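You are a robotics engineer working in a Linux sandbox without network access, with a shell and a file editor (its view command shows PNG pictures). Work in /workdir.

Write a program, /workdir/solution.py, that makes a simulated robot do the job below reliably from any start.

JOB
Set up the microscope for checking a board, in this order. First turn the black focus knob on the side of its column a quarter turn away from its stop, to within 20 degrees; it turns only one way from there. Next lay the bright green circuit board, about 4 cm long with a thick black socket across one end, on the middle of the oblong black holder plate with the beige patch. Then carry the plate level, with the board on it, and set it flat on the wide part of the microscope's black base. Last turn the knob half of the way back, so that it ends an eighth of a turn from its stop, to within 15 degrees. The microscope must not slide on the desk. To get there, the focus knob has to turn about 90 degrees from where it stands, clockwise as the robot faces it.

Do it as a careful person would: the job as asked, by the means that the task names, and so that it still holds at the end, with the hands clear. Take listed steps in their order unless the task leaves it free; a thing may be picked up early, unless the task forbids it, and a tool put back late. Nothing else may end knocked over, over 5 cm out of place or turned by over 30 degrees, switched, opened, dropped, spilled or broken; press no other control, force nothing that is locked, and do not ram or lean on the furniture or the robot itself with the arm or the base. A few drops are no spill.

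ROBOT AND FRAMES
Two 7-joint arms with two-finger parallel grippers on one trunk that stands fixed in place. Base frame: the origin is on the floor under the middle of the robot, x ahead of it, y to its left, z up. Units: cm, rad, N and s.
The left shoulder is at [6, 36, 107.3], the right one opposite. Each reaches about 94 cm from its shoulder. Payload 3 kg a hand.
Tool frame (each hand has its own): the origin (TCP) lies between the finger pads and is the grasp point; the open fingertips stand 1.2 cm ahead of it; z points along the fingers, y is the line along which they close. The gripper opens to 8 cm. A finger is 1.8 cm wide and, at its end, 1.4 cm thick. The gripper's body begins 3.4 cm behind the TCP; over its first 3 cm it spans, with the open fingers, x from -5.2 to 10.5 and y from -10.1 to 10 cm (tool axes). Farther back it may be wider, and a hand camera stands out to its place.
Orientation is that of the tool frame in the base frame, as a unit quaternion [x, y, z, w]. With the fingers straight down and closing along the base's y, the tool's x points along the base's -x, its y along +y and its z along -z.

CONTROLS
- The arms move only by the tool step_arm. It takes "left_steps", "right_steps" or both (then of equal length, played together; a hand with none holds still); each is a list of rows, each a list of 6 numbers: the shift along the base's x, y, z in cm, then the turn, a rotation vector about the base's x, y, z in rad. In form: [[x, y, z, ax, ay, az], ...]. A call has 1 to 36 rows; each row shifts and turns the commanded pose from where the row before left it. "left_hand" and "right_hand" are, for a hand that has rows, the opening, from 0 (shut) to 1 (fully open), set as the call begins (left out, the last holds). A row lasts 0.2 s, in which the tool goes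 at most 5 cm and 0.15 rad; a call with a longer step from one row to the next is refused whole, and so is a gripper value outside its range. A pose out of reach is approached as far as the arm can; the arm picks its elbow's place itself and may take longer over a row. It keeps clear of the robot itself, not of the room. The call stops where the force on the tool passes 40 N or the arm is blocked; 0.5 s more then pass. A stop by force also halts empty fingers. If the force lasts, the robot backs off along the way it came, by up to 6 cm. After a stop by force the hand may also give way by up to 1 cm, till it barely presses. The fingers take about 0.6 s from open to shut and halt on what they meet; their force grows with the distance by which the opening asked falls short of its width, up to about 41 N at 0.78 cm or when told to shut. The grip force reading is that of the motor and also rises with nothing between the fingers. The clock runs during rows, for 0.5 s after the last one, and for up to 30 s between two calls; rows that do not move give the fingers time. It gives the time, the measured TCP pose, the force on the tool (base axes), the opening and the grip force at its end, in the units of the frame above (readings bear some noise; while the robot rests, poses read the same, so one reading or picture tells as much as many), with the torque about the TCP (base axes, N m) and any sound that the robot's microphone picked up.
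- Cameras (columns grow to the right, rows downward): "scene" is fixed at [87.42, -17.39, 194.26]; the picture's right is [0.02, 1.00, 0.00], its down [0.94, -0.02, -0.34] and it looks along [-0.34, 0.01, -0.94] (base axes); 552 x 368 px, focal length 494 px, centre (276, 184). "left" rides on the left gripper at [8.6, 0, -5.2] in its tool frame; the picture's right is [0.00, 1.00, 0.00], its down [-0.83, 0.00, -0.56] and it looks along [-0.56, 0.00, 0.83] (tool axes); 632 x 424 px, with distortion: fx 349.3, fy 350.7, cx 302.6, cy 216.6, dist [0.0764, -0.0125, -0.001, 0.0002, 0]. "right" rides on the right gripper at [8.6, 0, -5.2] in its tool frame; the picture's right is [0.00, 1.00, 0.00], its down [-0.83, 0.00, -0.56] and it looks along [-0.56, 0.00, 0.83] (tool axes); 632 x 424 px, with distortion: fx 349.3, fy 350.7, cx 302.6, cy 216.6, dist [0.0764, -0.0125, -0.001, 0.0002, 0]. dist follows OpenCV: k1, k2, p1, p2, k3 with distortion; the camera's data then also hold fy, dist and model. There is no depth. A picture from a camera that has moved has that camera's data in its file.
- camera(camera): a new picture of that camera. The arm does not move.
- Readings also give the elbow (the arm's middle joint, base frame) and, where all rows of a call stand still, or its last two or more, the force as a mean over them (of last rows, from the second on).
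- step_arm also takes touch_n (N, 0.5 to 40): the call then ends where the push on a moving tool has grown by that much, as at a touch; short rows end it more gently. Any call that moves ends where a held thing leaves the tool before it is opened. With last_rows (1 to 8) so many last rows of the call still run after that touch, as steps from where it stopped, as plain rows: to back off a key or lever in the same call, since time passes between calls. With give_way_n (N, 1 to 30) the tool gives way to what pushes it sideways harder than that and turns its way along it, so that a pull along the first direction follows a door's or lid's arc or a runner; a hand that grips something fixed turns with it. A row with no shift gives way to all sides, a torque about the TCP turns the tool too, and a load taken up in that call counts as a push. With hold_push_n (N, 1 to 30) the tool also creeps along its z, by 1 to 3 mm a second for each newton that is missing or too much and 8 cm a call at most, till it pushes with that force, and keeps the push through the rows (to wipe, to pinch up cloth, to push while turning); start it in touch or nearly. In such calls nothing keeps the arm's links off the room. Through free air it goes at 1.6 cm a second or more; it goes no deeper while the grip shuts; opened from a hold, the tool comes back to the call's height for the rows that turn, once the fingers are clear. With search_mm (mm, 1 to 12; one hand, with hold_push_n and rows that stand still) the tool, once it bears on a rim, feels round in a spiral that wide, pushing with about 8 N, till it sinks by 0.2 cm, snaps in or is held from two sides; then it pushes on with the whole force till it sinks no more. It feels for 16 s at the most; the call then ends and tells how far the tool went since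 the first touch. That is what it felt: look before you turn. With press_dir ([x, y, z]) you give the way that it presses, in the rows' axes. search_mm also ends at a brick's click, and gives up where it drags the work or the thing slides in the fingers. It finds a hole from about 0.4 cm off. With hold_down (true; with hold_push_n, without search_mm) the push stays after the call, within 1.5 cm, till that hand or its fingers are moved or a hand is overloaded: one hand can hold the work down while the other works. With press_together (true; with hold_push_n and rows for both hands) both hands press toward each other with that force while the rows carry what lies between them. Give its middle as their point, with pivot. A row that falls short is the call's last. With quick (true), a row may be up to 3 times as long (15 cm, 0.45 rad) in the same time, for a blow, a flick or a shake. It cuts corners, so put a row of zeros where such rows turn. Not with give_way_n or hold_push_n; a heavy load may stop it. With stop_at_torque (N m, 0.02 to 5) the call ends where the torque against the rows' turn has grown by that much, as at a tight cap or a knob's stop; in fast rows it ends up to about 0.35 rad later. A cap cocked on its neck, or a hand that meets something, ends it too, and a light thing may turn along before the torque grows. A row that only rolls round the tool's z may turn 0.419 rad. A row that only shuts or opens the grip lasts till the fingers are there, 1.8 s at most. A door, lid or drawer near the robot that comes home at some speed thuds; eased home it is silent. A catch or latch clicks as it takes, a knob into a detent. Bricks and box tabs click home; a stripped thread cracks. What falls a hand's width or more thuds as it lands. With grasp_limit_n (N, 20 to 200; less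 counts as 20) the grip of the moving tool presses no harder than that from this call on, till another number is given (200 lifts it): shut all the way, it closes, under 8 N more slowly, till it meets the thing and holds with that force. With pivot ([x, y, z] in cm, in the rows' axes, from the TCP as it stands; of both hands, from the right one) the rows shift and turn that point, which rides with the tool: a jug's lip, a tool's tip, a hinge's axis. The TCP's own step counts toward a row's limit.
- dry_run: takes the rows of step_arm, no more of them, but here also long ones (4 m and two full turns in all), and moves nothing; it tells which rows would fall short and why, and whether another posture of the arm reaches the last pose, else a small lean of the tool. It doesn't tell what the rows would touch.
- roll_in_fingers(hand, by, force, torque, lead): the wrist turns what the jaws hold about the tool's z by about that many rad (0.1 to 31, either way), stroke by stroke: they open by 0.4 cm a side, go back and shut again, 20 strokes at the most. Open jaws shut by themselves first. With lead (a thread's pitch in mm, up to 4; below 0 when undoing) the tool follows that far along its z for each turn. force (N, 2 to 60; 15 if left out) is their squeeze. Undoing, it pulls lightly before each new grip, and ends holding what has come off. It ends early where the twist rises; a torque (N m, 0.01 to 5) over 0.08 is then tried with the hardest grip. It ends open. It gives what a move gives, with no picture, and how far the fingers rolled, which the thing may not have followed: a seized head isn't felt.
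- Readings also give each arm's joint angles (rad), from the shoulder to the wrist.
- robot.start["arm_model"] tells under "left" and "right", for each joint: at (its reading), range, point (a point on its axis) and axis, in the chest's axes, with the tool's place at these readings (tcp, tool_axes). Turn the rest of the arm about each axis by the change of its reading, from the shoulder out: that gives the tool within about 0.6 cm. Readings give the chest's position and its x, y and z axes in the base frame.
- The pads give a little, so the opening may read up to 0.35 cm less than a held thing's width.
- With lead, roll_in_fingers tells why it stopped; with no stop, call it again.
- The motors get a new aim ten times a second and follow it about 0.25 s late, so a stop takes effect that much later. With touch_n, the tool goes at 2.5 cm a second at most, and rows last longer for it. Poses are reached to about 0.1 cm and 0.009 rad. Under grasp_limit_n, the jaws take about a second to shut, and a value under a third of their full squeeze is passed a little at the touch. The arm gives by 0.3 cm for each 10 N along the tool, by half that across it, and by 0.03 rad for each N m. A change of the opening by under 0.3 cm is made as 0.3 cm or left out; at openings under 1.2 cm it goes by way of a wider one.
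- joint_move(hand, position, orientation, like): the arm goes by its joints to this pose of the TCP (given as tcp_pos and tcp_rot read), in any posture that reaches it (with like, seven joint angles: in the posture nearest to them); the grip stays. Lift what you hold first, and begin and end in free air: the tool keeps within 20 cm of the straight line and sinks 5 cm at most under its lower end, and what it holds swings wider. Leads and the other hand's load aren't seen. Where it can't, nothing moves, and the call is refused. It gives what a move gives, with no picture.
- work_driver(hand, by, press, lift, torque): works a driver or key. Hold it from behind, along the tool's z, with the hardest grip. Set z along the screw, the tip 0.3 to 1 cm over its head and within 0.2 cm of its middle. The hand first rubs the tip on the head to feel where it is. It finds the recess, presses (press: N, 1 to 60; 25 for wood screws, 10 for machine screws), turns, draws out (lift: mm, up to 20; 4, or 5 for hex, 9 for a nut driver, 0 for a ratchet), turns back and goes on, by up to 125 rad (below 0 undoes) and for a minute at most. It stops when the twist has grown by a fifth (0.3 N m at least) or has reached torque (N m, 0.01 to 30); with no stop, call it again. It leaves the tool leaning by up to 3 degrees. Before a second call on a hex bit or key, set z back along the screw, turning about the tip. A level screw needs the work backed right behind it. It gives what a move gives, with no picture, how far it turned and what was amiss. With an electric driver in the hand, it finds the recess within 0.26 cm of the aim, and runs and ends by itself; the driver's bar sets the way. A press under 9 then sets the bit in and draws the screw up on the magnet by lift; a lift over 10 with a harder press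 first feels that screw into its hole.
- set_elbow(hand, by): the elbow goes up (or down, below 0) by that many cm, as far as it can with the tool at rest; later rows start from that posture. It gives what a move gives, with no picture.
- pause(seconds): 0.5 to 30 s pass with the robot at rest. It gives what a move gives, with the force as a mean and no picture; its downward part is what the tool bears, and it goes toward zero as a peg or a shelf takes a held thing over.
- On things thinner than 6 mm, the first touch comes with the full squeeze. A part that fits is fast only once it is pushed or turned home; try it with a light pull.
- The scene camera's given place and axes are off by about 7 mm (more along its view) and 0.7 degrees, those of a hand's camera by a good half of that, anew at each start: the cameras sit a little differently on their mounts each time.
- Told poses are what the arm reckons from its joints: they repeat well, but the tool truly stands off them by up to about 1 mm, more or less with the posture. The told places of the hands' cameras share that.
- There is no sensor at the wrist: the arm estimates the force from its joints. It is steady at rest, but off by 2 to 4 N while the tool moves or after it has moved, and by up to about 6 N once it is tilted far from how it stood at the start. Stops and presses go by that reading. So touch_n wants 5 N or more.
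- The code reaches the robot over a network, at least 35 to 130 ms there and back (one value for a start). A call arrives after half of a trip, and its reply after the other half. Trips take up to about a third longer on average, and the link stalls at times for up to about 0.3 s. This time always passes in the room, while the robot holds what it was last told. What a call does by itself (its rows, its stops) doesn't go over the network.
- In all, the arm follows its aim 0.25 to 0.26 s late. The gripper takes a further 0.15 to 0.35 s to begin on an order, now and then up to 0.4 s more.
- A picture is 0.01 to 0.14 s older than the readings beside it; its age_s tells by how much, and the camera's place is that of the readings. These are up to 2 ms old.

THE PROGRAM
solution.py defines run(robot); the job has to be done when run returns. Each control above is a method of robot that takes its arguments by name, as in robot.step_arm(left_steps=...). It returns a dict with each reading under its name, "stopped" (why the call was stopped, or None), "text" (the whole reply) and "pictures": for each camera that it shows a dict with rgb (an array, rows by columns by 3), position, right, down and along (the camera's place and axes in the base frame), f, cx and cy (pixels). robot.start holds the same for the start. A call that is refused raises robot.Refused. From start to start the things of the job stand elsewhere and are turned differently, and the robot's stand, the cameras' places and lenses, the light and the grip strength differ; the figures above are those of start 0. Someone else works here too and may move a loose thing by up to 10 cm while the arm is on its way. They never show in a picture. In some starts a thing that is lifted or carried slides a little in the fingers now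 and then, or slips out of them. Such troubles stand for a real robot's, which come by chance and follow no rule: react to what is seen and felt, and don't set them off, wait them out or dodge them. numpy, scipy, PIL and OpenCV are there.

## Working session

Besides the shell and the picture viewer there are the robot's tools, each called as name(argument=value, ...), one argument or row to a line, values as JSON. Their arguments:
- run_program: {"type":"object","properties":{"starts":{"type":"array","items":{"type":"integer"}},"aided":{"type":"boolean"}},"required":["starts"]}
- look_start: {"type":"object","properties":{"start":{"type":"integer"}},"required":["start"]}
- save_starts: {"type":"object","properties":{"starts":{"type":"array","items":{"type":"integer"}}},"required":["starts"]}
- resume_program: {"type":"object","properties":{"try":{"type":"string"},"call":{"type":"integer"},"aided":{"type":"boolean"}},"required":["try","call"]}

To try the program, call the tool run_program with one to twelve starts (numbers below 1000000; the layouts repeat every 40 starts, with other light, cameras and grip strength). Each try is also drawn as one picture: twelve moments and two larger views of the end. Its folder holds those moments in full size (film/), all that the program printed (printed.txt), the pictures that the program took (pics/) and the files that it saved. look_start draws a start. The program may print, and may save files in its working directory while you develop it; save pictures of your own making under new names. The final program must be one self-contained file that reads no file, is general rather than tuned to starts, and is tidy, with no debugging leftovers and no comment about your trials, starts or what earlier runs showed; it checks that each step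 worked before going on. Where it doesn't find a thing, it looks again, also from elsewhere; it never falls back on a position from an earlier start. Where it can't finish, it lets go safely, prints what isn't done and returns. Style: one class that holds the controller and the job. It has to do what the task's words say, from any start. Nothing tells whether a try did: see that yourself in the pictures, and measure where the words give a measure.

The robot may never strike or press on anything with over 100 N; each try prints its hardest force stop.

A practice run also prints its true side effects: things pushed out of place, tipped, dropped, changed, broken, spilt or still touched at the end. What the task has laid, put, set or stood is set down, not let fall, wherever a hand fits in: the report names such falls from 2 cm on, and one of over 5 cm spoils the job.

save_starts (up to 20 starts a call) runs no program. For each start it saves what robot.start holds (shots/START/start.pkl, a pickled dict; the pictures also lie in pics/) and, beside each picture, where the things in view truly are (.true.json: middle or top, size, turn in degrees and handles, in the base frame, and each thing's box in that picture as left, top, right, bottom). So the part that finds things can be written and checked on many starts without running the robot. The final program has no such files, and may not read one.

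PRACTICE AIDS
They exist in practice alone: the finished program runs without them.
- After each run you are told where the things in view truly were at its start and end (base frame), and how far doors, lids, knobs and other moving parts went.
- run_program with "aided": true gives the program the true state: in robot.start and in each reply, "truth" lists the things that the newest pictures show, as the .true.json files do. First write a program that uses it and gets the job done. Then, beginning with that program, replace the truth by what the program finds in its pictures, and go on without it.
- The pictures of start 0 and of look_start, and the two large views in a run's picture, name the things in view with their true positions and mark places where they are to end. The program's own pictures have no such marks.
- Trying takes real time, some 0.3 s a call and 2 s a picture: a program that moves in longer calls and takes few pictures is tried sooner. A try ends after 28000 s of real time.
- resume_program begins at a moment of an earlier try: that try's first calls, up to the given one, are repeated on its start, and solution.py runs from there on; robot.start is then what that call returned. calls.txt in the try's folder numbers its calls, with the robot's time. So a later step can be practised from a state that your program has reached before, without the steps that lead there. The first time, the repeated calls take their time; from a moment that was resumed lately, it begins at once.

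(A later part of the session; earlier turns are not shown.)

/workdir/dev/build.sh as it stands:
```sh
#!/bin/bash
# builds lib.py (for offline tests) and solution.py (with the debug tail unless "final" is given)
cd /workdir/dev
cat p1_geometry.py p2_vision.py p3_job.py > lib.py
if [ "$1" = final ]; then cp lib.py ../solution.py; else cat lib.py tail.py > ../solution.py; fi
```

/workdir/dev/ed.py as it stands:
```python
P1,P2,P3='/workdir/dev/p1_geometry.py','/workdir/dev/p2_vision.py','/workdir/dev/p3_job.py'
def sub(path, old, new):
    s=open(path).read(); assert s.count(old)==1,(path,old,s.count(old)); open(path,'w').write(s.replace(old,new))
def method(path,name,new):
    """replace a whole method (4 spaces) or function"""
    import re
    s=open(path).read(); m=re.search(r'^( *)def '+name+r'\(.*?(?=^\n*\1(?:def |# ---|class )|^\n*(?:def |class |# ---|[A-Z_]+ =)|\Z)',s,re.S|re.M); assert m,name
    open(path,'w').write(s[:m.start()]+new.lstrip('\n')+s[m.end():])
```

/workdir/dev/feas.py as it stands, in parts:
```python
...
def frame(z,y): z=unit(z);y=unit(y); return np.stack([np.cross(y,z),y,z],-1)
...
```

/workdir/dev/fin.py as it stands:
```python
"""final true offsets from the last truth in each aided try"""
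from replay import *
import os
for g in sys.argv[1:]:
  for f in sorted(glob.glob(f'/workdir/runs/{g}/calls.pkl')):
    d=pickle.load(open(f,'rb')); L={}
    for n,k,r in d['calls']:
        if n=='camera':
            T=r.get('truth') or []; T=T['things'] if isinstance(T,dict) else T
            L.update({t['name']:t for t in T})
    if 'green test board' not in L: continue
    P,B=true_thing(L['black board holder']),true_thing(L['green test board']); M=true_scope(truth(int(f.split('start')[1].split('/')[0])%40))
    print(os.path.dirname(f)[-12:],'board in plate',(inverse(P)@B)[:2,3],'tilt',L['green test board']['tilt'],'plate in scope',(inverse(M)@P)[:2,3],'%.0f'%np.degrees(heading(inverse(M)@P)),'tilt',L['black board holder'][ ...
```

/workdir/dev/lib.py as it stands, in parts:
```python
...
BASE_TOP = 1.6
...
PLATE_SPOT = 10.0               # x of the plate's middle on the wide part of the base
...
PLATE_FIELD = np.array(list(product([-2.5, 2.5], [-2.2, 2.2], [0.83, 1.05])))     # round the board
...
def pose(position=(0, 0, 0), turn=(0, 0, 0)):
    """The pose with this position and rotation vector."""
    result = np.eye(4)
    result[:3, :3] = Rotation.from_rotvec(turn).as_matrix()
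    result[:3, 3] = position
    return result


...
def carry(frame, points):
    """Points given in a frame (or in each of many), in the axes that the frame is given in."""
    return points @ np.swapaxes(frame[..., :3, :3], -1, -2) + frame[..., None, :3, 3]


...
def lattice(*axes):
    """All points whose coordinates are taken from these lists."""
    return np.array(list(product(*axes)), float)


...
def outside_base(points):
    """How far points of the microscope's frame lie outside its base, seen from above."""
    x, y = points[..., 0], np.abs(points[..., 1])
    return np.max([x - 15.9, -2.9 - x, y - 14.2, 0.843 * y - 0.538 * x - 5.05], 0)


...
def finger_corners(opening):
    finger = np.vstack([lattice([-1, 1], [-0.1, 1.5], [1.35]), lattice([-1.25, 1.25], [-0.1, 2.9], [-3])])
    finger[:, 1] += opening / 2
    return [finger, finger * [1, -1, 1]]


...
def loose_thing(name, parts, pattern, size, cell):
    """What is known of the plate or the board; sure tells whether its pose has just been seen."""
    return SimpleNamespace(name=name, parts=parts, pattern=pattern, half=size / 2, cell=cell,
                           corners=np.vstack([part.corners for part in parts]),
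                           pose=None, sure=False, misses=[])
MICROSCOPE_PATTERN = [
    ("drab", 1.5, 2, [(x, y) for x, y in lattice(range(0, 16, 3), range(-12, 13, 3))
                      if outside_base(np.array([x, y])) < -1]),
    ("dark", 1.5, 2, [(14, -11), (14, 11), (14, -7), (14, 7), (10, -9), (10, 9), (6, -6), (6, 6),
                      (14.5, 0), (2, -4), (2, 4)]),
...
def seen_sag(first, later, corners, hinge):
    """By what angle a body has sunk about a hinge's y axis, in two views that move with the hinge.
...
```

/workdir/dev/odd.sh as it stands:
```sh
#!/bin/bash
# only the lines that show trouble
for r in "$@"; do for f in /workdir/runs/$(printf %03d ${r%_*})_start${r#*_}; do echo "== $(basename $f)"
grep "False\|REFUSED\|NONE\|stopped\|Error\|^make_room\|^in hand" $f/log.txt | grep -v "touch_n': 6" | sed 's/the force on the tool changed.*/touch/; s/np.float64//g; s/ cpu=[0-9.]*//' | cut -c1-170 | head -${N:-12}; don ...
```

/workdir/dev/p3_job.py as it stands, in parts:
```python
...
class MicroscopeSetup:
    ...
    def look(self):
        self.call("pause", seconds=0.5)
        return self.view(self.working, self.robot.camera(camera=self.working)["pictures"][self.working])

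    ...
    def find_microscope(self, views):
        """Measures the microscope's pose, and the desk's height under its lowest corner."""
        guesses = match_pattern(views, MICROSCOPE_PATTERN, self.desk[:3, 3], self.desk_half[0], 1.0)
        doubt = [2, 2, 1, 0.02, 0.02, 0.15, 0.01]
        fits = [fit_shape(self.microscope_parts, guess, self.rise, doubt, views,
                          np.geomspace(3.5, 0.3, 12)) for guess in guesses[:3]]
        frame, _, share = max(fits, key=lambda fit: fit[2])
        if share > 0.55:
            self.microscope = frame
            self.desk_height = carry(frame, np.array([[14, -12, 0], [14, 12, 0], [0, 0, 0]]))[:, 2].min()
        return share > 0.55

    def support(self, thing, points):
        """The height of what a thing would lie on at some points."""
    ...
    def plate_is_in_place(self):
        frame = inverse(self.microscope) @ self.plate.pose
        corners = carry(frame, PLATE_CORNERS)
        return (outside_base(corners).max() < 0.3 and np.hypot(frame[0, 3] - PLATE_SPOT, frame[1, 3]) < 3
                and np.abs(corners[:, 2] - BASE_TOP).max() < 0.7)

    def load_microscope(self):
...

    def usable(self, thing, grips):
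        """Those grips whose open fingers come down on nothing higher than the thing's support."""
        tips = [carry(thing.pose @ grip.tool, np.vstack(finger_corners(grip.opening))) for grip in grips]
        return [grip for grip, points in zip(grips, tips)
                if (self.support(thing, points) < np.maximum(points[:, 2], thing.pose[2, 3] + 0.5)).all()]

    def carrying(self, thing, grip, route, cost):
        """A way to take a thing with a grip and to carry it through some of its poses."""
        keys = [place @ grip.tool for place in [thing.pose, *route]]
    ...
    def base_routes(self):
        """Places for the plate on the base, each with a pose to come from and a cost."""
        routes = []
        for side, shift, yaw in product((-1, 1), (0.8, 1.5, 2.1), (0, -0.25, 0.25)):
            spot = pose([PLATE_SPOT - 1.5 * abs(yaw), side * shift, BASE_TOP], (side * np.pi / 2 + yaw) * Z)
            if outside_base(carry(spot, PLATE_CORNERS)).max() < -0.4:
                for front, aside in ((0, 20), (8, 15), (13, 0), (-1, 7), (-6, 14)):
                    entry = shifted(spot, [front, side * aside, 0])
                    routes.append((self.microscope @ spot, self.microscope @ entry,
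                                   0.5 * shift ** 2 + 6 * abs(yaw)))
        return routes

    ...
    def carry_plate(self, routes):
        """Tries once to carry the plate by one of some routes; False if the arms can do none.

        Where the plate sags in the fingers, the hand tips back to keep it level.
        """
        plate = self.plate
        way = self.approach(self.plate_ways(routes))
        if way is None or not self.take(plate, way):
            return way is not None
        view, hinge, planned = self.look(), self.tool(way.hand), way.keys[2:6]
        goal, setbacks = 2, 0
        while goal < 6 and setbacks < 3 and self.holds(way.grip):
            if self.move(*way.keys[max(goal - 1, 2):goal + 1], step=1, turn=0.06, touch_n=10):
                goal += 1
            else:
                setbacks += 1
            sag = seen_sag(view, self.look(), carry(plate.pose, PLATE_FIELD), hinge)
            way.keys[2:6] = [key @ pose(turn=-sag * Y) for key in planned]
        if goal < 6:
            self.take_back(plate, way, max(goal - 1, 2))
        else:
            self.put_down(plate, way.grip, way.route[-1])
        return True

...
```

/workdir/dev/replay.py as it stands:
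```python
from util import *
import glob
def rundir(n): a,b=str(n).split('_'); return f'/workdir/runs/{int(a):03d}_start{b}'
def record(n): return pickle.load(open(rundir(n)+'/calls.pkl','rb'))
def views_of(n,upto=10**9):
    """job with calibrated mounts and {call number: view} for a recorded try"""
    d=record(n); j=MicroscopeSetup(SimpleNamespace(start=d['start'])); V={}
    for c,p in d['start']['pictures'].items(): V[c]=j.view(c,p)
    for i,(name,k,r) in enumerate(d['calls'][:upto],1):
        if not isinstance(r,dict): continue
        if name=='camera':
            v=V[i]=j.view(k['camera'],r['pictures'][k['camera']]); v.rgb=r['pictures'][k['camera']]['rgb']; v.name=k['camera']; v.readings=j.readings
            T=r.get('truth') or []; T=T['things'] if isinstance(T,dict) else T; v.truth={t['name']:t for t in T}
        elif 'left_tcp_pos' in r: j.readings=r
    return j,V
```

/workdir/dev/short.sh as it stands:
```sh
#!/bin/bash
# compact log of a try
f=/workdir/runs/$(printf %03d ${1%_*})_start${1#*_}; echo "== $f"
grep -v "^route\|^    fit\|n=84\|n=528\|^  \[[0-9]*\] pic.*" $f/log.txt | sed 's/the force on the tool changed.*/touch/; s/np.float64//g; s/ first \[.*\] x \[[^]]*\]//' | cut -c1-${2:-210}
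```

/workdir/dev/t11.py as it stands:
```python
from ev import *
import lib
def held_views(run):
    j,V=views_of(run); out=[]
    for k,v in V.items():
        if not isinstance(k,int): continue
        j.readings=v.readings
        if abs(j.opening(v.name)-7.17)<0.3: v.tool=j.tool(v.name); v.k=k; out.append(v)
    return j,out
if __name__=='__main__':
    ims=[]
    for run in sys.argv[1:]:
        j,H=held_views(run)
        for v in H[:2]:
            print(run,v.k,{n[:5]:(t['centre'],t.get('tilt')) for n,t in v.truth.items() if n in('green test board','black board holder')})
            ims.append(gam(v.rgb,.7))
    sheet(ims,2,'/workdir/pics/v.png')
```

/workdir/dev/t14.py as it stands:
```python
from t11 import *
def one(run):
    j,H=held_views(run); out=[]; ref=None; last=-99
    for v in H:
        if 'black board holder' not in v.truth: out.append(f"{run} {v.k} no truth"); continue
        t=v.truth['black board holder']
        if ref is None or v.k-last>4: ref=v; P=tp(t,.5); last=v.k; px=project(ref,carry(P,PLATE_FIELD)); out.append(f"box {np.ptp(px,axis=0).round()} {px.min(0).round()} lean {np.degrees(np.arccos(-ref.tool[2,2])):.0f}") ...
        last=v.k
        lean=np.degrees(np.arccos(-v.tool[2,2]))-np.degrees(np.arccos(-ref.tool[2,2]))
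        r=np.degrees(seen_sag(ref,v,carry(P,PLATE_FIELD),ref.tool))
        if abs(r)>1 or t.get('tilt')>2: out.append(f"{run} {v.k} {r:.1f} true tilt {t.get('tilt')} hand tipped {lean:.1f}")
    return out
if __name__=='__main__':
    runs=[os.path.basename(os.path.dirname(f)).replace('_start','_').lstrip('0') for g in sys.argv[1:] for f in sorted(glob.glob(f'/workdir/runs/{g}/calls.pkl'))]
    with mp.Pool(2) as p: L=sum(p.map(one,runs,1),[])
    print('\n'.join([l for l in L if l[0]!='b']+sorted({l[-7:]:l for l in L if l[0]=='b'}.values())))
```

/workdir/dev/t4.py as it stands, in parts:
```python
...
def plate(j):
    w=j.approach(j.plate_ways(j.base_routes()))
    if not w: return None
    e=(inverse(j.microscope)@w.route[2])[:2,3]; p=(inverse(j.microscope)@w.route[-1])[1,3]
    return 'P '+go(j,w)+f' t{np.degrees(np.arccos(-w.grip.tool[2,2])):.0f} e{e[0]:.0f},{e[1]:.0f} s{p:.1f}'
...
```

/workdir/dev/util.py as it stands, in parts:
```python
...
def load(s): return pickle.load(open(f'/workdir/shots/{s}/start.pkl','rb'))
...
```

```bash
cd /workdir/dev && cat > e2.py <<'EOF'
from ed import *
sub(P3,"        goal, setbacks = 2, 0\n","        goal, setbacks, sag = 2, 0, 0.0\n")
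sub(P3,"            sag = seen_sag(view, self.look(), carry(plate.pose, PLATE_FIELD), hinge)\n","            sag = max(sag, seen_sag(view, self.look(), carry(plate.pose, PLATE_FIELD), hinge))\n")
sub(P1,'''    finger = np.vstack([lattice([-1, 1], [-0.1, 1.5], [1.35]), lattice([-1.25, 1.25], [-0.1, 2.9], [-3])])
''','''    finger = np.vstack([lattice([-1, 1], [-0.1, 1.5], [1.35]),
                        lattice([-1.25, 1.25], [-0.1, 2.9], [-3])])
''')
sub(P3,'''            self.desk_height = carry(frame, np.array([[14, -12, 0], [14, 12, 0], [0, 0, 0]]))[:, 2].min()
''','''            feet = np.array([[14, -12, 0], [14, 12, 0], [0, 0, 0]])
            self.desk_height = carry(frame, feet)[:, 2].min()
''')
sub(P3,'''        return (outside_base(corners).max() < 0.3 and np.hypot(frame[0, 3] - PLATE_SPOT, frame[1, 3]) < 3
                and np.abs(corners[:, 2] - BASE_TOP).max() < 0.7)
''','''        return (np.hypot(frame[0, 3] - PLATE_SPOT, frame[1, 3]) < 3
                and outside_base(corners).max() < 0.3 and np.abs(corners[:, 2] - BASE_TOP).max() < 0.7)
''')
method(P3,'usable','''
    def usable(self, thing, grips):
        """Those grips whose open fingers come down on nothing higher than the thing's support."""
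        for grip in grips:
            tips = carry(thing.pose @ grip.tool, np.vstack(finger_corners(grip.opening)))
            if (self.support(thing, tips) < np.maximum(tips[:, 2], thing.pose[2, 3] + 0.5)).all():
                yield grip
''')
sub(P3,'''            spot = pose([PLATE_SPOT - 1.5 * abs(yaw), side * shift, BASE_TOP], (side * np.pi / 2 + yaw) * Z)
''','''            spot = pose([PLATE_SPOT - 1.5 * abs(yaw), side * shift, BASE_TOP],
                        (side * np.pi / 2 + yaw) * Z)
''')
sub(P2,'''                           pose=None, sure=False, misses=[])
MICROSCOPE_PATTERN = [''','''                           pose=None, sure=False, misses=[])


# Colours to be found on and round a thing: colour, height, weight and spots in the thing's frame.
MICROSCOPE_PATTERN = [''')
EOF
python e2.py && ./build.sh && awk 'length>104 {print FILENAME": "FNR": "length}' lib.py; python -m pyflakes lib.py 2>&1 | head; python - <<'EOF'
import re
s=open('/workdir/dev/lib.py').read()
for n in set(re.findall(r'def (\w+)',s))|set(re.findall(r'^([A-Z_]+) =',s,re.M))|set(re.findall(r'self\.(\w+)',s)):
    if len(re.findall(r'\b'+n+r'\b',s))<2: print('unused',n)
EOF
grep -n "def usable" -A9 p3_job.py
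```

```text
python3.13: No module named pyflakes
unused __init__
612:    def usable(self, thing, grips):
613-        """Those grips whose open fingers come down on nothing higher than the thing's support."""
614-        for grip in grips:
615-            tips = carry(thing.pose @ grip.tool, np.vstack(finger_corners(grip.opening)))
616-            if (self.support(thing, tips) < np.maximum(tips[:, 2], thing.pose[2, 3] + 0.5)).all():
617-                yield grip
618-
619-    def carrying(self, thing, grip, route, cost):
620-        """A way to take a thing with a grip and to carry it through some of its poses."""
621-        keys = [place @ grip.tool for place in [thing.pose, *route]]
```

run_program(
  starts=[31,32,33,35,37,38,39,9,11,26],
  aided=true,
)

```text
start 31: the program ran to its end; ended at 199 s after 122 calls; force stops 0; side effects: none; picture: runs/014_start31/film.png
truly, at the start (base frame, cm): focus knob middle [69.6, 44.9, 96.0], turned to -0.0 degrees (shut 0.0, open 300.0); green test board middle [33.0, 64.7, 76.3], turned -108.0 degrees; board holder top [41.1, 50.4, 76.8], turned 49.0 degrees; black board holder middle [41.4, 50.1, 76.5], turned 49.0 degrees; stereo microscope middle [67.9, 37.4, 92.6], turned -135.0 degrees; microscope light key middle [72.4, 42.0, 109.4], slid to -0.0 (shut 0.0, open 0.2)
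truly, at the end (base frame, cm): focus knob middle [69.6, 44.9, 96.7], turned to 44.2 degrees (shut 0.0, open 300.0); black board holder middle [65.0, 35.6, 78.1], turned 135.0 degrees; stereo microscope middle [67.9, 37.4, 92.6], turned -135.0 degrees; microscope light key middle [72.4, 42.0, 109.4], slid to -0.0 (shut 0.0, open 0.2); microscope head middle [67.0, 35.8, 97.9], slid to 0.74 (shut 0.0, open 5.0)
truly, parts that move: focus knob turns from 0 (shut) to 300 (open) degrees: -0 at the start, -0 to 89.8 on the way, 44.2 at the end; microscope light key slides from 0 (shut) to 2 (open) mm: -0 at the start, -0 to -0 on the way, -0 at the end; microscope head slides from 0 (shut) to 50 (open) mm: -0 at the start, -0 to 15 on the way, 7.4 at the end; alcohol pump dish slides from 0 (shut) to 6 (open) mm: -0 at the start, -0 to -0 on the way, -0 at the end; first organiser lid turns from 0 (shut) to 120 (open) degrees: -0 at the start, -0 to -0 on the way, -0 at the end
The microscope is set up.

start 32: the program ran to its end; ended at 215 s after 128 calls; force stops 0; side effects: none; picture: runs/014_start32/film.png
truly, at the start (base frame, cm): focus knob middle [72.7, -19.4, 96.0], turned to -0.0 degrees (shut 0.0, open 300.0); green test board middle [67.8, 31.5, 76.3], turned -171.0 degrees; board holder top [75.6, 7.1, 76.8], turned -127.0 degrees; black board holder middle [75.3, 7.3, 76.5], turned -127.0 degrees; stereo microscope middle [67.6, -25.1, 92.6], turned -164.0 degrees; microscope light key middle [73.8, -23.3, 109.4], slid to -0.0 (shut 0.0, open 0.2); microscope head middle [66.0, -26.1, 97.2], slid to -0.0 (shut 0.0, open 5.0)
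truly, at the end (base frame, cm): focus knob middle [72.7, -19.4, 96.8], turned to 44.9 degrees (shut 0.0, open 300.0); green test board middle [64.1, -25.4, 78.8], turned 15.0 degrees; board holder top [63.6, -25.5, 78.4], turned 104.0 degrees; black board holder middle [64.0, -25.4, 78.1], turned 104.0 degrees; stereo microscope middle [67.6, -25.1, 92.6], turned -164.0 degrees; microscope head middle [66.0, -26.1, 97.9], slid to 0.75 (shut 0.0, open 5.0)
truly, parts that move: focus knob turns from 0 (shut) to 300 (open) degrees: -0 at the start, -0 to 90 on the way, 44.9 at the end; microscope light key slides from 0 (shut) to 2 (open) mm: -0 at the start, -0 to -0 on the way, -0 at the end; microscope head slides from 0 (shut) to 50 (open) mm: -0 at the start, -0 to 15 on the way, 7.5 at the end; alcohol pump dish slides from 0 (shut) to 6 (open) mm: -0 at the start, -0 to -0 on the way, -0 at the end; fifth organiser lid turns from 0 (shut) to 120 (open) degrees: -0 at the start, -0 to -0 on the way, -0 at the end; fourth organiser lid turns from 0 (shut) to 120 (open) degrees: -0 at the start, -0 to -0 on the way, -0 at the end; third organiser lid turns from 0 (shut) to 120 (open) degrees: -0 at the start, -0 to -0 on the way, -0 at the end
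The microscope is set up.

start 33: the program ran to its end; ended at 212 s after 122 calls; force stops 0; side effects: none; picture: runs/014_start33/film.png
truly, at the start (base frame, cm): focus knob middle [69.4, -27.5, 96.0], turned to -0.0 degrees (shut 0.0, open 300.0); green test board middle [64.3, 38.2, 76.3], turned 146.0 degrees; board holder top [68.8, 17.9, 76.8], turned 173.0 degrees; black board holder middle [68.9, 18.3, 76.5], turned 173.0 degrees; stereo microscope middle [63.6, -32.6, 92.6], turned -171.0 degrees; microscope light key middle [70.0, -31.6, 109.4], slid to -0.0 (shut 0.0, open 0.2); microscope head middle [62.0, -33.4, 97.2], slid to -0.0 (shut 0.0, open 5.0)
truly, at the end (base frame, cm): focus knob middle [69.4, -27.5, 96.8], turned to 45.5 degrees (shut 0.0, open 300.0); green test board middle [59.8, -31.8, 78.8], turned 97.0 degrees; board holder top [59.5, -31.8, 78.4], turned 98.0 degrees; black board holder middle [59.9, -31.8, 78.1], turned 98.0 degrees; stereo microscope middle [63.6, -32.6, 92.6], turned -171.0 degrees; microscope head middle [62.0, -33.4, 97.9], slid to 0.76 (shut 0.0, open 5.0); microscope light key middle [70.0, -31.6, 109.4], slid to -0.0 (shut 0.0, open 0.2)
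truly, parts that move: focus knob turns from 0 (shut) to 300 (open) degrees: -0 at the start, -0 to 89.8 on the way, 45.5 at the end; microscope light key slides from 0 (shut) to 2 (open) mm: -0 at the start, -0 to -0 on the way, -0 at the end; microscope head slides from 0 (shut) to 50 (open) mm: -0 at the start, -0 to 15 on the way, 7.6 at the end; alcohol pump dish slides from 0 (shut) to 6 (open) mm: -0 at the start, -0 to -0 on the way, -0 at the end; fifth organiser lid turns from 0 (shut) to 120 (open) degrees: -0 at the start, -0 to -0 on the way, -0 at the end; fourth organiser lid turns from 0 (shut) to 120 (open) degrees: -0 at the start, -0 to -0 on the way, -0 at the end; third organiser lid turns from 0 (shut) to 120 (open) degrees: -0 at the start, -0 to -0 on the way, -0 at the end; first organiser lid turns from 0 (shut) to 120 (open) degrees: -0 at the start, -0 to -0 on the way, -0 at the end
The microscope is set up.

start 35: the program ran to its end; ended at 253 s after 156 calls; force stops 0; side effects: none; picture: runs/014_start35/film.png
truly, at the start (base frame, cm): focus knob middle [82.6, -10.8, 96.0], turned to -0.0 degrees (shut 0.0, open 300.0); green test board middle [73.6, 38.4, 76.3], turned -107.0 degrees; board holder top [70.4, 14.4, 76.8], turned 94.0 degrees; black board holder middle [70.8, 14.4, 76.5], turned 94.0 degrees; stereo microscope middle [76.3, -15.2, 92.6], turned -178.0 degrees; microscope light key middle [82.8, -14.9, 109.4], slid to -0.0 (shut 0.0, open 0.2); microscope head middle [74.6, -15.9, 97.2], slid to -0.0 (shut 0.0, open 5.0)
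truly, at the end (base frame, cm): focus knob middle [82.6, -10.8, 96.8], turned to 45.1 degrees (shut 0.0, open 300.0); green test board middle [72.8, -14.8, 78.8], turned -177.0 degrees; board holder top [72.5, -14.7, 78.4], turned 92.0 degrees; black board holder middle [72.9, -14.7, 78.1], turned 92.0 degrees; stereo microscope middle [76.3, -15.2, 92.6], turned -178.0 degrees
truly, parts that move: focus knob turns from 0 (shut) to 300 (open) degrees: -0 at the start, -0 to 89.5 on the way, 45.1 at the end; microscope light key slides from 0 (shut) to 2 (open) mm: -0 at the start, -0 to -0 on the way, -0 at the end; microscope head slides from 0 (shut) to 50 (open) mm: -0 at the start, -0 to 14.9 on the way, 7.5 at the end; alcohol pump dish slides from 0 (shut) to 6 (open) mm: -0 at the start, -0 to -0 on the way, -0 at the end; first organiser lid turns from 0 (shut) to 120 (open) degrees: -0 at the start, -0 to -0 on the way, -0 at the end; second organiser lid turns from 0 (shut) to 120 (open) degrees: -0 at the start, -0 to -0 on the way, -0 at the end; third organiser lid turns from 0 (shut) to 120 (open) degrees: -0 at the start, -0 to -0 on the way, -0 at the end
The microscope is set up.

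start 37: the program ran to its end; ended at 216 s after 121 calls; force stops 0; side effects: none; picture: runs/014_start37/film.png
truly, at the start (base frame, cm): focus knob middle [77.4, -13.7, 96.0], turned to -0.0 degrees (shut 0.0, open 300.0); green test board middle [62.5, 42.5, 76.3], turned -91.0 degrees; board holder top [63.8, 25.8, 76.8], turned 177.0 degrees; black board holder middle [63.8, 26.2, 76.5], turned 177.0 degrees; stereo microscope middle [70.8, -17.7, 92.6], turned 179.0 degrees; microscope light key middle [77.3, -17.8, 109.4], slid to -0.0 (shut 0.0, open 0.2); microscope head middle [69.1, -18.2, 97.2], slid to -0.0 (shut 0.0, open 5.0)
truly, at the end (base frame, cm): focus knob middle [77.4, -13.7, 96.8], turned to 45.0 degrees (shut 0.0, open 300.0); green test board middle [67.6, -17.1, 78.8], turned -1.0 degrees; board holder top [67.8, -17.1, 78.4], turned -91.0 degrees; black board holder middle [67.4, -17.1, 78.1], turned -91.0 degrees; stereo microscope middle [70.8, -17.7, 92.6], turned 179.0 degrees
truly, parts that move: focus knob turns from 0 (shut) to 300 (open) degrees: -0 at the start, -0 to 89.4 on the way, 45 at the end; microscope light key slides from 0 (shut) to 2 (open) mm: -0 at the start, -0 to -0 on the way, -0 at the end; microscope head slides from 0 (shut) to 50 (open) mm: -0 at the start, -0 to 14.9 on the way, 7.5 at the end; alcohol pump dish slides from 0 (shut) to 6 (open) mm: -0 at the start, -0 to -0 on the way, -0 at the end; first organiser lid turns from 0 (shut) to 120 (open) degrees: -0 at the start, -0 to -0 on the way, -0 at the end; second organiser lid turns from 0 (shut) to 120 (open) degrees: -0 at the start, -0 to -0 on the way, -0 at the end
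The microscope is set up.

start 38: the program ran to its end; ended at 203 s after 121 calls; force stops 0; side effects: none; picture: runs/014_start38/film.png
truly, at the start (base frame, cm): focus knob middle [65.9, -17.4, 96.0], turned to -0.0 degrees (shut 0.0, open 300.0); green test board middle [46.1, 2.5, 76.3], turned 89.0 degrees; board holder top [53.9, 17.2, 76.8], turned -5.0 degrees; black board holder middle [53.9, 16.8, 76.5], turned -5.0 degrees; stereo microscope middle [59.4, -21.5, 92.6], turned -180.0 degrees; microscope light key middle [65.9, -21.5, 109.4], slid to -0.0 (shut 0.0, open 0.2); microscope head middle [57.7, -22.1, 97.2], slid to -0.0 (shut 0.0, open 5.0)
truly, at the end (base frame, cm): focus knob middle [65.9, -17.4, 96.8], turned to 44.5 degrees (shut 0.0, open 300.0); green test board middle [56.2, -21.0, 78.8], turned -1.0 degrees; board holder top [56.5, -21.0, 78.4], turned -90.0 degrees; black board holder middle [56.1, -21.0, 78.1], turned -90.0 degrees; stereo microscope middle [59.4, -21.5, 92.6], turned -180.0 degrees; microscope light key middle [65.9, -21.5, 109.4], slid to -0.0 (shut 0.0, open 0.2); microscope head middle [57.7, -22.1, 97.9], slid to 0.74 (shut 0.0, open 5.0)
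truly, parts that move: focus knob turns from 0 (shut) to 300 (open) degrees: -0 at the start, -0 to 89.3 on the way, 44.5 at the end; microscope light key slides from 0 (shut) to 2 (open) mm: -0 at the start, -0 to -0 on the way, -0 at the end; microscope head slides from 0 (shut) to 50 (open) mm: -0 at the start, -0 to 14.9 on the way, 7.4 at the end; alcohol pump dish slides from 0 (shut) to 6 (open) mm: -0 at the start, -0 to -0 on the way, -0 at the end; first organiser lid turns from 0 (shut) to 120 (open) degrees: -0 at the start, -0 to -0 on the way, -0 at the end; second organiser lid turns from 0 (shut) to 120 (open) degrees: -0 at the start, -0 to -0 on the way, -0 at the end; third organiser lid turns from 0 (shut) to 120 (open) degrees: -0 at the start, -0 to -0 on the way, -0 at the end
The microscope is set up.

start 39: the program ran to its end; ended at 230 s after 139 calls; force stops 0; side effects: none; picture: runs/014_start39/film.png
truly, at the start (base frame, cm): focus knob middle [75.9, -17.4, 96.0], turned to -0.0 degrees (shut 0.0, open 300.0); green test board middle [73.0, 22.4, 76.3], turned 84.0 degrees; board holder top [55.8, 12.3, 76.8], turned 79.0 degrees; black board holder middle [56.2, 12.2, 76.5], turned 79.0 degrees; stereo microscope middle [69.4, -21.5, 92.6], turned -180.0 degrees; microscope light key middle [75.9, -21.5, 109.4], slid to -0.0 (shut 0.0, open 0.2); microscope head middle [67.7, -22.1, 97.2], slid to -0.0 (shut 0.0, open 5.0)
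truly, at the end (base frame, cm): focus knob middle [75.9, -17.4, 96.8], turned to 44.5 degrees (shut 0.0, open 300.0); green test board middle [65.9, -20.6, 78.8], turned 89.0 degrees; board holder top [65.6, -20.9, 78.4], turned 90.0 degrees; black board holder middle [66.0, -20.9, 78.1], turned 90.0 degrees; stereo microscope middle [69.4, -21.5, 92.6], turned -180.0 degrees
truly, parts that move: focus knob turns from 0 (shut) to 300 (open) degrees: -0 at the start, -0 to 89.7 on the way, 44.5 at the end; microscope light key slides from 0 (shut) to 2 (open) mm: -0 at the start, -0 to -0 on the way, -0 at the end; microscope head slides from 0 (shut) to 50 (open) mm: -0 at the start, -0 to 15 on the way, 7.4 at the end; alcohol pump dish slides from 0 (shut) to 6 (open) mm: -0 at the start, -0 to -0 on the way, -0 at the end; first organiser lid turns from 0 (shut) to 120 (open) degrees: -0 at the start, -0 to -0 on the way, -0 at the end; second organiser lid turns from 0 (shut) to 120 (open) degrees: -0 at the start, -0 to -0 on the way, -0 at the end; third organiser lid turns from 0 (shut) to 120 (open) degrees: -0 at the start, -0 to -0 on the way, -0 at the end
The microscope is set up.

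start 9: the program ran to its end; ended at 273 s after 168 calls; force stops 0; side effects: none; picture: runs/014_start9/film.png
truly, at the start (base frame, cm): focus knob middle [65.0, -24.1, 96.0], turned to -0.0 degrees (shut 0.0, open 300.0); green test board middle [73.3, 40.0, 76.3], turned 67.0 degrees; board holder top [68.2, 17.0, 76.8], turned 101.0 degrees; black board holder middle [68.6, 17.1, 76.5], turned 101.0 degrees; stereo microscope middle [72.3, -21.7, 92.6], turned -15.0 degrees; microscope light key middle [66.0, -20.1, 109.4], slid to -0.0 (shut 0.0, open 0.2); microscope head middle [74.1, -21.7, 97.2], slid to -0.0 (shut 0.0, open 5.0)
truly, at the end (base frame, cm): focus knob middle [65.0, -24.1, 96.7], turned to 43.7 degrees (shut 0.0, open 300.0); green test board middle [75.9, -20.9, 78.8], turned -180.0 degrees; board holder top [76.1, -21.0, 78.4], turned -90.0 degrees; black board holder middle [75.7, -21.0, 78.1], turned -90.0 degrees; stereo microscope middle [72.3, -21.7, 92.6], turned -15.0 degrees; microscope light key middle [66.0, -20.1, 109.4], slid to -0.0 (shut 0.0, open 0.2)
truly, parts that move: focus knob turns from 0 (shut) to 300 (open) degrees: -0 at the start, -0 to 88.8 on the way, 43.7 at the end; microscope light key slides from 0 (shut) to 2 (open) mm: -0 at the start, -0 to -0 on the way, -0 at the end; microscope head slides from 0 (shut) to 50 (open) mm: -0 at the start, -0 to 14.8 on the way, 7.3 at the end; alcohol pump dish slides from 0 (shut) to 6 (open) mm: -0 at the start, -0 to -0 on the way, -0 at the end; fifth organiser lid turns from 0 (shut) to 120 (open) degrees: -0 at the start, -0 to -0 on the way, -0 at the end; fourth organiser lid turns from 0 (shut) to 120 (open) degrees: -0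 at the start, -0 to -0 on the way, -0 at the end; third organiser lid turns from 0 (shut) to 120 (open) degrees: -0 at the start, -0 to -0 on the way, -0 at the end; first organiser lid turns from 0 (shut) to 120 (open) degrees: -0 at the start, -0 to -0 on the way, -0 at the end
The microscope is set up.

start 11: the program ran to its end; ended at 225 s after 133 calls; force stops 0; side effects: none; picture: runs/014_start11/film.png
truly, at the start (base frame, cm): focus knob middle [42.6, -23.4, 96.0], turned to -0.0 degrees (shut 0.0, open 300.0); green test board middle [44.1, 20.4, 76.3], turned -115.0 degrees; board holder top [46.8, 28.6, 76.8], turned 175.0 degrees; black board holder middle [46.8, 29.0, 76.5], turned 175.0 degrees; stereo microscope middle [49.0, -19.1, 92.6], turned 1.0 degrees; microscope light key middle [42.5, -19.3, 109.4], slid to -0.0 (shut 0.0, open 0.2); microscope head middle [50.7, -18.6, 97.2], slid to -0.0 (shut 0.0, open 5.0)
truly, at the end (base frame, cm): focus knob middle [42.6, -23.4, 96.8], turned to 44.6 degrees (shut 0.0, open 300.0); green test board middle [52.5, -16.9, 78.8], turned -90.0 degrees; board holder top [52.7, -16.8, 78.4], turned -89.0 degrees; black board holder middle [52.3, -16.8, 78.1], turned -89.0 degrees; stereo microscope middle [49.0, -19.1, 92.6], turned 1.0 degrees; microscope light key middle [42.5, -19.3, 109.4], slid to -0.0 (shut 0.0, open 0.2); microscope head middle [50.7, -18.6, 97.9], slid to 0.74 (shut 0.0, open 5.0)
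truly, parts that move: focus knob turns from 0 (shut) to 300 (open) degrees: -0 at the start, -0 to 89.5 on the way, 44.6 at the end; microscope light key slides from 0 (shut) to 2 (open) mm: -0 at the start, -0 to -0 on the way, -0 at the end; microscope head slides from 0 (shut) to 50 (open) mm: -0 at the start, -0 to 14.9 on the way, 7.4 at the end; alcohol pump dish slides from 0 (shut) to 6 (open) mm: -0 at the start, -0 to -0 on the way, -0 at the end; first organiser lid turns from 0 (shut) to 120 (open) degrees: -0 at the start, -0 to -0 on the way, -0 at the end; second organiser lid turns from 0 (shut) to 120 (open) degrees: -0 at the start, -0 to -0 on the way, -0 at the end; third organiser lid turns from 0 (shut) to 120 (open) degrees: -0 at the start, -0 to -0 on the way, -0 at the end
The microscope is set up.

start 26: the program ran to its end; ended at 203 s after 127 calls; force stops 0; side effects: none; picture: runs/014_start26/film.png
truly, at the start (base frame, cm): focus knob middle [47.1, -30.4, 96.0], turned to -0.0 degrees (shut 0.0, open 300.0); green test board middle [49.7, 41.3, 76.3], turned -176.0 degrees; board holder top [50.6, 8.9, 76.8], turned 148.0 degrees; black board holder middle [50.8, 9.2, 76.5], turned 148.0 degrees; stereo microscope middle [54.3, -27.7, 92.6], turned -12.0 degrees; microscope light key middle [47.9, -26.4, 109.4], slid to -0.0 (shut 0.0, open 0.2); microscope head middle [56.1, -27.5, 97.2], slid to -0.0 (shut 0.0, open 5.0); alcohol pump dish middle [73.5, 29.5, 83.8], slid to -0.0 (shut 0.0, open 0.6)
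truly, at the end (base frame, cm): focus knob middle [47.1, -30.4, 96.7], turned to 43.1 degrees (shut 0.0, open 300.0); green test board middle [58.3, -26.8, 78.8], turned -103.0 degrees; board holder top [58.6, -26.5, 78.4], turned -102.0 degrees; black board holder middle [58.2, -26.5, 78.1], turned -102.0 degrees; stereo microscope middle [54.3, -27.7, 92.6], turned -12.0 degrees; microscope light key middle [47.9, -26.4, 109.4], slid to -0.0 (shut 0.0, open 0.2); microscope head middle [56.1, -27.5, 97.9], slid to 0.72 (shut 0.0, open 5.0)
truly, parts that move: focus knob turns from 0 (shut) to 300 (open) degrees: -0 at the start, -0 to 89.2 on the way, 43.1 at the end; microscope light key slides from 0 (shut) to 2 (open) mm: -0 at the start, -0 to -0 on the way, -0 at the end; microscope head slides from 0 (shut) to 50 (open) mm: -0 at the start, -0 to 14.9 on the way, 7.2 at the end; alcohol pump dish slides from 0 (shut) to 6 (open) mm: -0 at the start, -0 to -0 on the way, -0 at the end; fifth organiser lid turns from 0 (shut) to 120 (open) degrees: -0 at the start, -0 to -0 on the way, -0 at the end; fourth organiser lid turns from 0 (shut) to 120 (open) degrees: -0 at the start, -0 to -0 on the way, -0 at the end; third organiser lid turns from 0 (shut) to 120 (open) degrees: -0 at the start, -0 to -0 on the way, -0 at the end; second organiser lid turns from 0 (shut) to 120 (open) degrees: -0 at the start, -0 to -0 on the way, -0 at the end
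The microscope is set up.
```

```bash
cd /workdir/dev && ./odd.sh 14_{31,32,33,35,37,38,39,9,11,26}; python fin.py '014_*'
```

```text
== 014_start31
== 014_start32
== 014_start33
== 014_start35
  [99] stopped step_arm {'touch_n': 10} stopped in row 4 (left hand): the held thing left the tool; the commanded pose is now the measured one
in hand sag 11.5
take_back [106] t=170 False holder plate 2
== 014_start37
in hand sag 2.9
in hand sag 2.9
in hand sag 3.3
in hand sag 2.9
== 014_start38
== 014_start39
  [59] stopped step_arm {} stopped in row 16 (left hand): the held thing left the tool; the commanded pose is now the measured one
take_back [64] t=110 False circuit board 2
in hand sag 2.2
in hand sag 2.2
in hand sag 2.2
in hand sag 2.2
== 014_start9
== 014_start11
== 014_start26
in hand sag 5.6
in hand sag 11.5
/014_start11 board in plate [0.1 0.2] tilt 1 plate in scope [9.84 2.24] -90 tilt 0
/014_start26 board in plate [0.27 0.16] tilt 1 plate in scope [10.07  1.98] -90 tilt 0
/014_start31 board in plate [-0.07  0.21] tilt 1 plate in scope [ 9.82 -0.78] -90 tilt 0
/014_start32 board in plate [-0.02 -0.1 ] tilt 1 plate in scope [10.04 -0.7 ] -92 tilt 0
/014_start33 board in plate [0.01 0.1 ] tilt 1 plate in scope [10.03 -1.37] -91 tilt 0
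/014_start35 board in plate [-0.1  0.1] tilt 1 plate in scope [ 9.88 -0.62] -90 tilt 0
/014_start37 board in plate [-0.   0.2] tilt 1 plate in scope [ 9.91 -0.54] 90 tilt 0
/014_start38 board in plate [0.  0.1] tilt 1 plate in scope [ 9.8 -0.5] 90 tilt 0
/014_start39 board in plate [0.3 0.1] tilt 1 plate in scope [ 9.9 -0.6] -90 tilt 0
s/014_start9 board in plate [-0.1  0.2] tilt 1 plate in scope [9.6  1.56] -75 tilt 0
```

View /workdir/runs/014_start9/film.png

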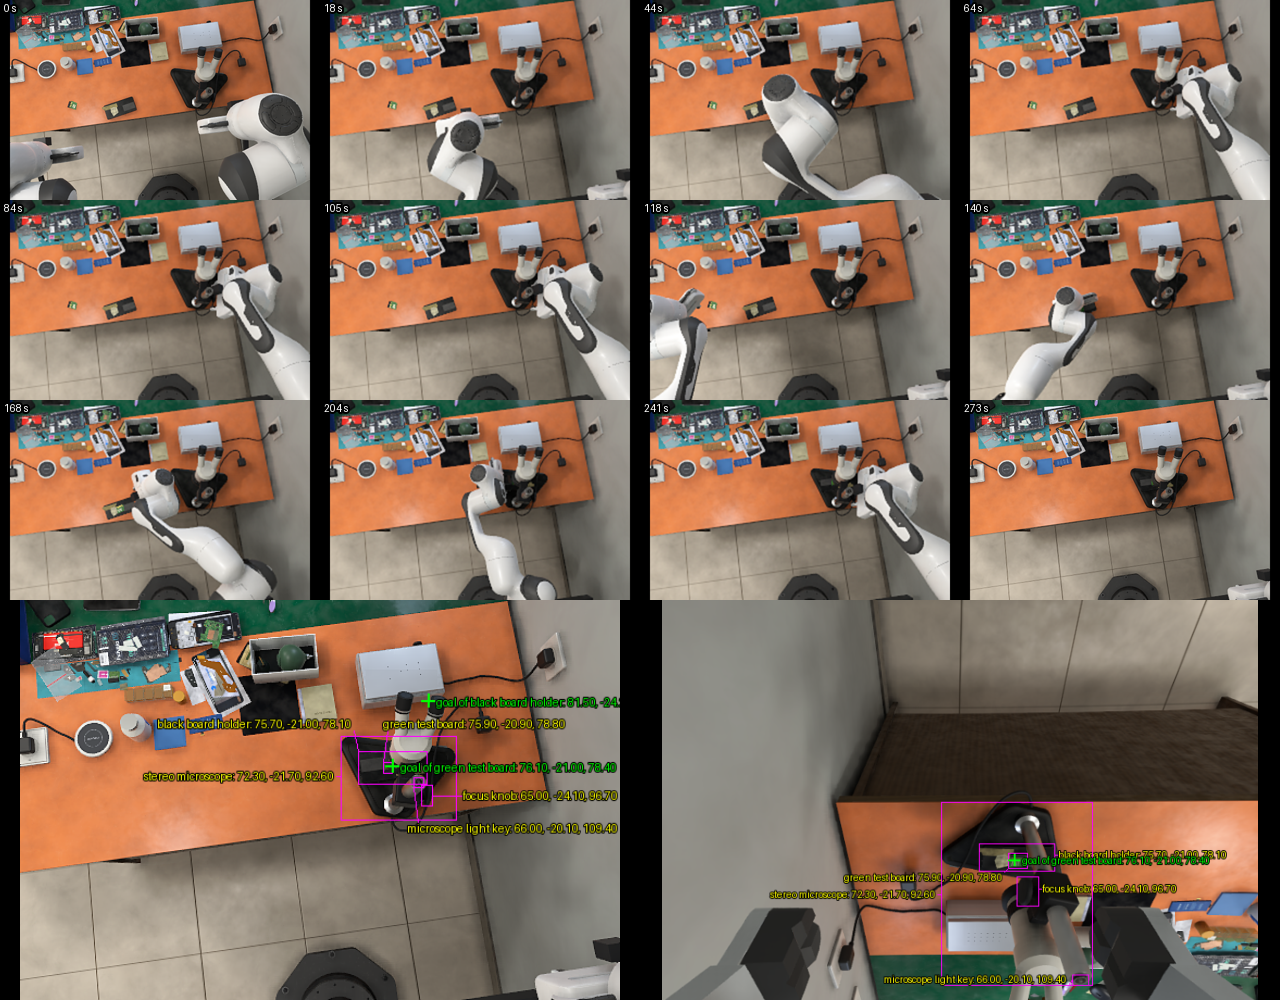

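```bash
cd /workdir && ls start0/pics shots/9 shots/9/pics; grep -o '"goal[^]]*]' -r start0 shots/9 shots/0 | head; python - <<'EOF'
import json,glob
for f in sorted(glob.glob('/workdir/shots/9/**/*scene*.true.json',recursive=True))[:1]:
    d=json.load(open(f)); d=d['things'] if isinstance(d,dict) and 'things' in d else d
    for t in d:
        if any(w in t['name'] for w in ('microscope','holder','goal')): print(t)
EOF
```

```text
shots/9:
pics
start.pkl

shots/9/pics:
000_left.json
000_left.png
000_left.true.json
000_right.json
000_right.png
000_right.true.json
000_scene.json
000_scene.png
000_scene.true.json

start0/pics:
000_left.json
000_left.png
000_right.json
000_right.png
000_scene.json
000_scene.png
{'name': 'board holder', 'top': [68.2, 17.0, 76.8], 'size': [12.0, 5.6], 'yaw': 101.0}
{'name': 'black board holder', 'centre': [68.6, 17.1, 76.5], 'size': [15.0, 7.2, 1.0], 'yaw': 101.0, 'tilt': 0, 'foot_top_z': [76.0, 77.0], 'box': [169, 178, 233, 220]}
{'name': 'stereo microscope', 'centre': [72.3, -21.7, 92.6], 'size': [19.0, 28.5, 33.3], 'yaw': -15.0, 'tilt': 0, 'foot_top_z': [76.0, 109.3], 'box': [295, 125, 401, 202]}
{'name': 'microscope light key', 'centre': [66.0, -20.1, 109.4], 'handles': [[66.0, -20.1, 109.5]], 'moves': 'slides', 'axis': [0.0, 0.0, -1.0], 'now': -0.0, 'shut_open': [0.0, 0.2], 'box': [362, 163, 371, 172]}
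{'name': 'microscope head', 'centre': [74.1, -21.7, 97.2], 'moves': 'slides', 'axis': [0.0, 0.0, 1.0], 'now': -0.0, 'shut_open': [0.0, 5.0], 'box': [333, 85, 392, 192]}
```

View /workdir/start0/pics/000_scene.png

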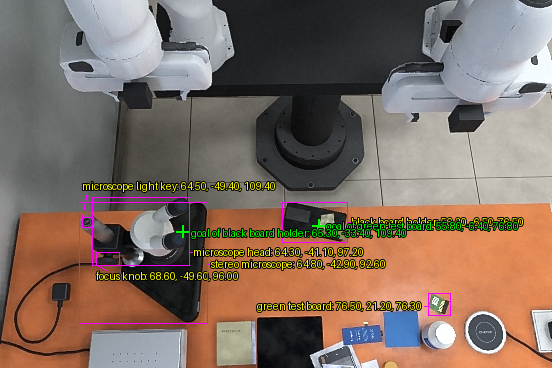

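```bash
cd /workdir/dev && OMP_NUM_THREADS=1 timeout 550 python t14.py '014_start26' '014_start37' '014_start39' '014_start35' | grep -v ^box; ./short.sh 14_26 160 | tail -22
```

```text
14_26 96 5.8 true tilt 6 hand tipped 0.0
14_26 99 11.5 true tilt 7 hand tipped 5.7
14_37 88 2.8 true tilt 3 hand tipped 0.5
14_37 91 2.8 true tilt 1 hand tipped 3.3
14_37 94 3.2 true tilt 1 hand tipped 2.9
14_37 97 3.2 true tilt 0 hand tipped 3.9
14_39 105 2.2 true tilt 2 hand tipped 0.2
14_39 108 2.2 true tilt 1 hand tipped 2.3
14_39 111 2.2 true tilt 0 hand tipped 2.5
14_39 114 2.2 true tilt 0 hand tipped 2.3
locate [61] t=98 cpu=0.6 holder plate True (50.82,9.25,75.82|148.1 t0.7)
  [64] stopped step_arm {'touch_n': 6} stopped in row 10 (left hand): touch
touch_down [64] t=103 cpu=0.0 0.65 of 1.60 tcp [49.16  9.88 78.24]
locate [69] t=111 cpu=0.3 holder plate True (50.87,9.24,75.81|148.0 t1.3)
locate [69] t=111 cpu=0.3 circuit board True (50.63,9.12,76.61|147.5 t0.0)
plan [69] t=111 cpu=1.4 n=1590 left cost 6.38 q [-0.    0.89  0.74  1.46 -0.52  1.44 -2.86] width 7.28 route (50.87,9.24,79.29|148.0 t0.0) (54.76,-4.97,79.29|-1
locate [78] t=124 cpu=0.4 holder plate True (50.81,9.21,75.81|148.1 t0.6)
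locate [78] t=124 cpu=0.3 circuit board True (50.01,9.44,76.53|146.5 t0.0)
locate [81] t=128 cpu=0.5 holder plate True (50.95,9.18,75.89|147.8 t0.2)
  [83] stopped step_arm {'touch_n': 6} stopped in row 12 (left hand): touch
touch_down [83] t=133 cpu=0.0 0.87 of 1.60 tcp [56.15  5.89 77.49]
take [85] t=135 cpu=1.3 holder plate True width 7.17
sag -0.0
sag -0.0
in hand sag 5.6
in hand sag 11.5
  [101] stopped step_arm {'touch_n': 6} stopped in row 12 (left hand): touch
touch_down [101] t=161 cpu=0.0 0.75 of 1.60 tcp [ 59.5  -20.22  79.23]
locate [106] t=169 cpu=0.3 holder plate True (58.22,-26.44,77.57|-101.5 t0.3)
locate [106] t=169 cpu=0.2 circuit board True (58.23,-27.32,78.14|-103.2 t0.0)
plan [106] t=169 cpu=0.4 n=1056 right cost 2.34 q [-0.45  0.19 -0.08  2.52  1.28  1.72 -0.38] deg -44 standoff 5 lean 0
stroke [123] t=197 cpu=0.4 knob 45.1 scope (47.99,-26.21,76.00|-11.9 t0.2)
```

```bash
cd /workdir/runs && ls 014_start35; sed -n 92,110p 014_start35/calls.txt | cut -c1-220; echo; grep -h "^plan.*width 3.1\|^plan.*width 0.85" 01[234]_*/log.txt | sed 's/.*width \([0-9.]*\) route ([^,]*,[^,]*,\([0-9]*\).*/\1 \2/' | sort | uniq -c
```

```text
calls.pkl
calls.txt
film
film.png
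log.txt
pics
printed.txt
solution.py
92 149.8 s camera
93 151.9 s step_arm
94 155.2 s step_arm
95 156.1 s step_arm
96 158.1 s step_arm
97 159.2 s pause
98 159.3 s camera
99 161.3 s step_arm
100 162.3 s pause
101 162.4 s camera
102 164.8 s step_arm
103 167.3 s step_arm
104 168.9 s step_arm
105 169.9 s pause
106 170.0 s camera
107 173.0 s joint_move
108 174.5 s step_arm
109 175.2 s step_arm
110 176.3 s pause

      1 0.85 78
     56 3.12 78
```

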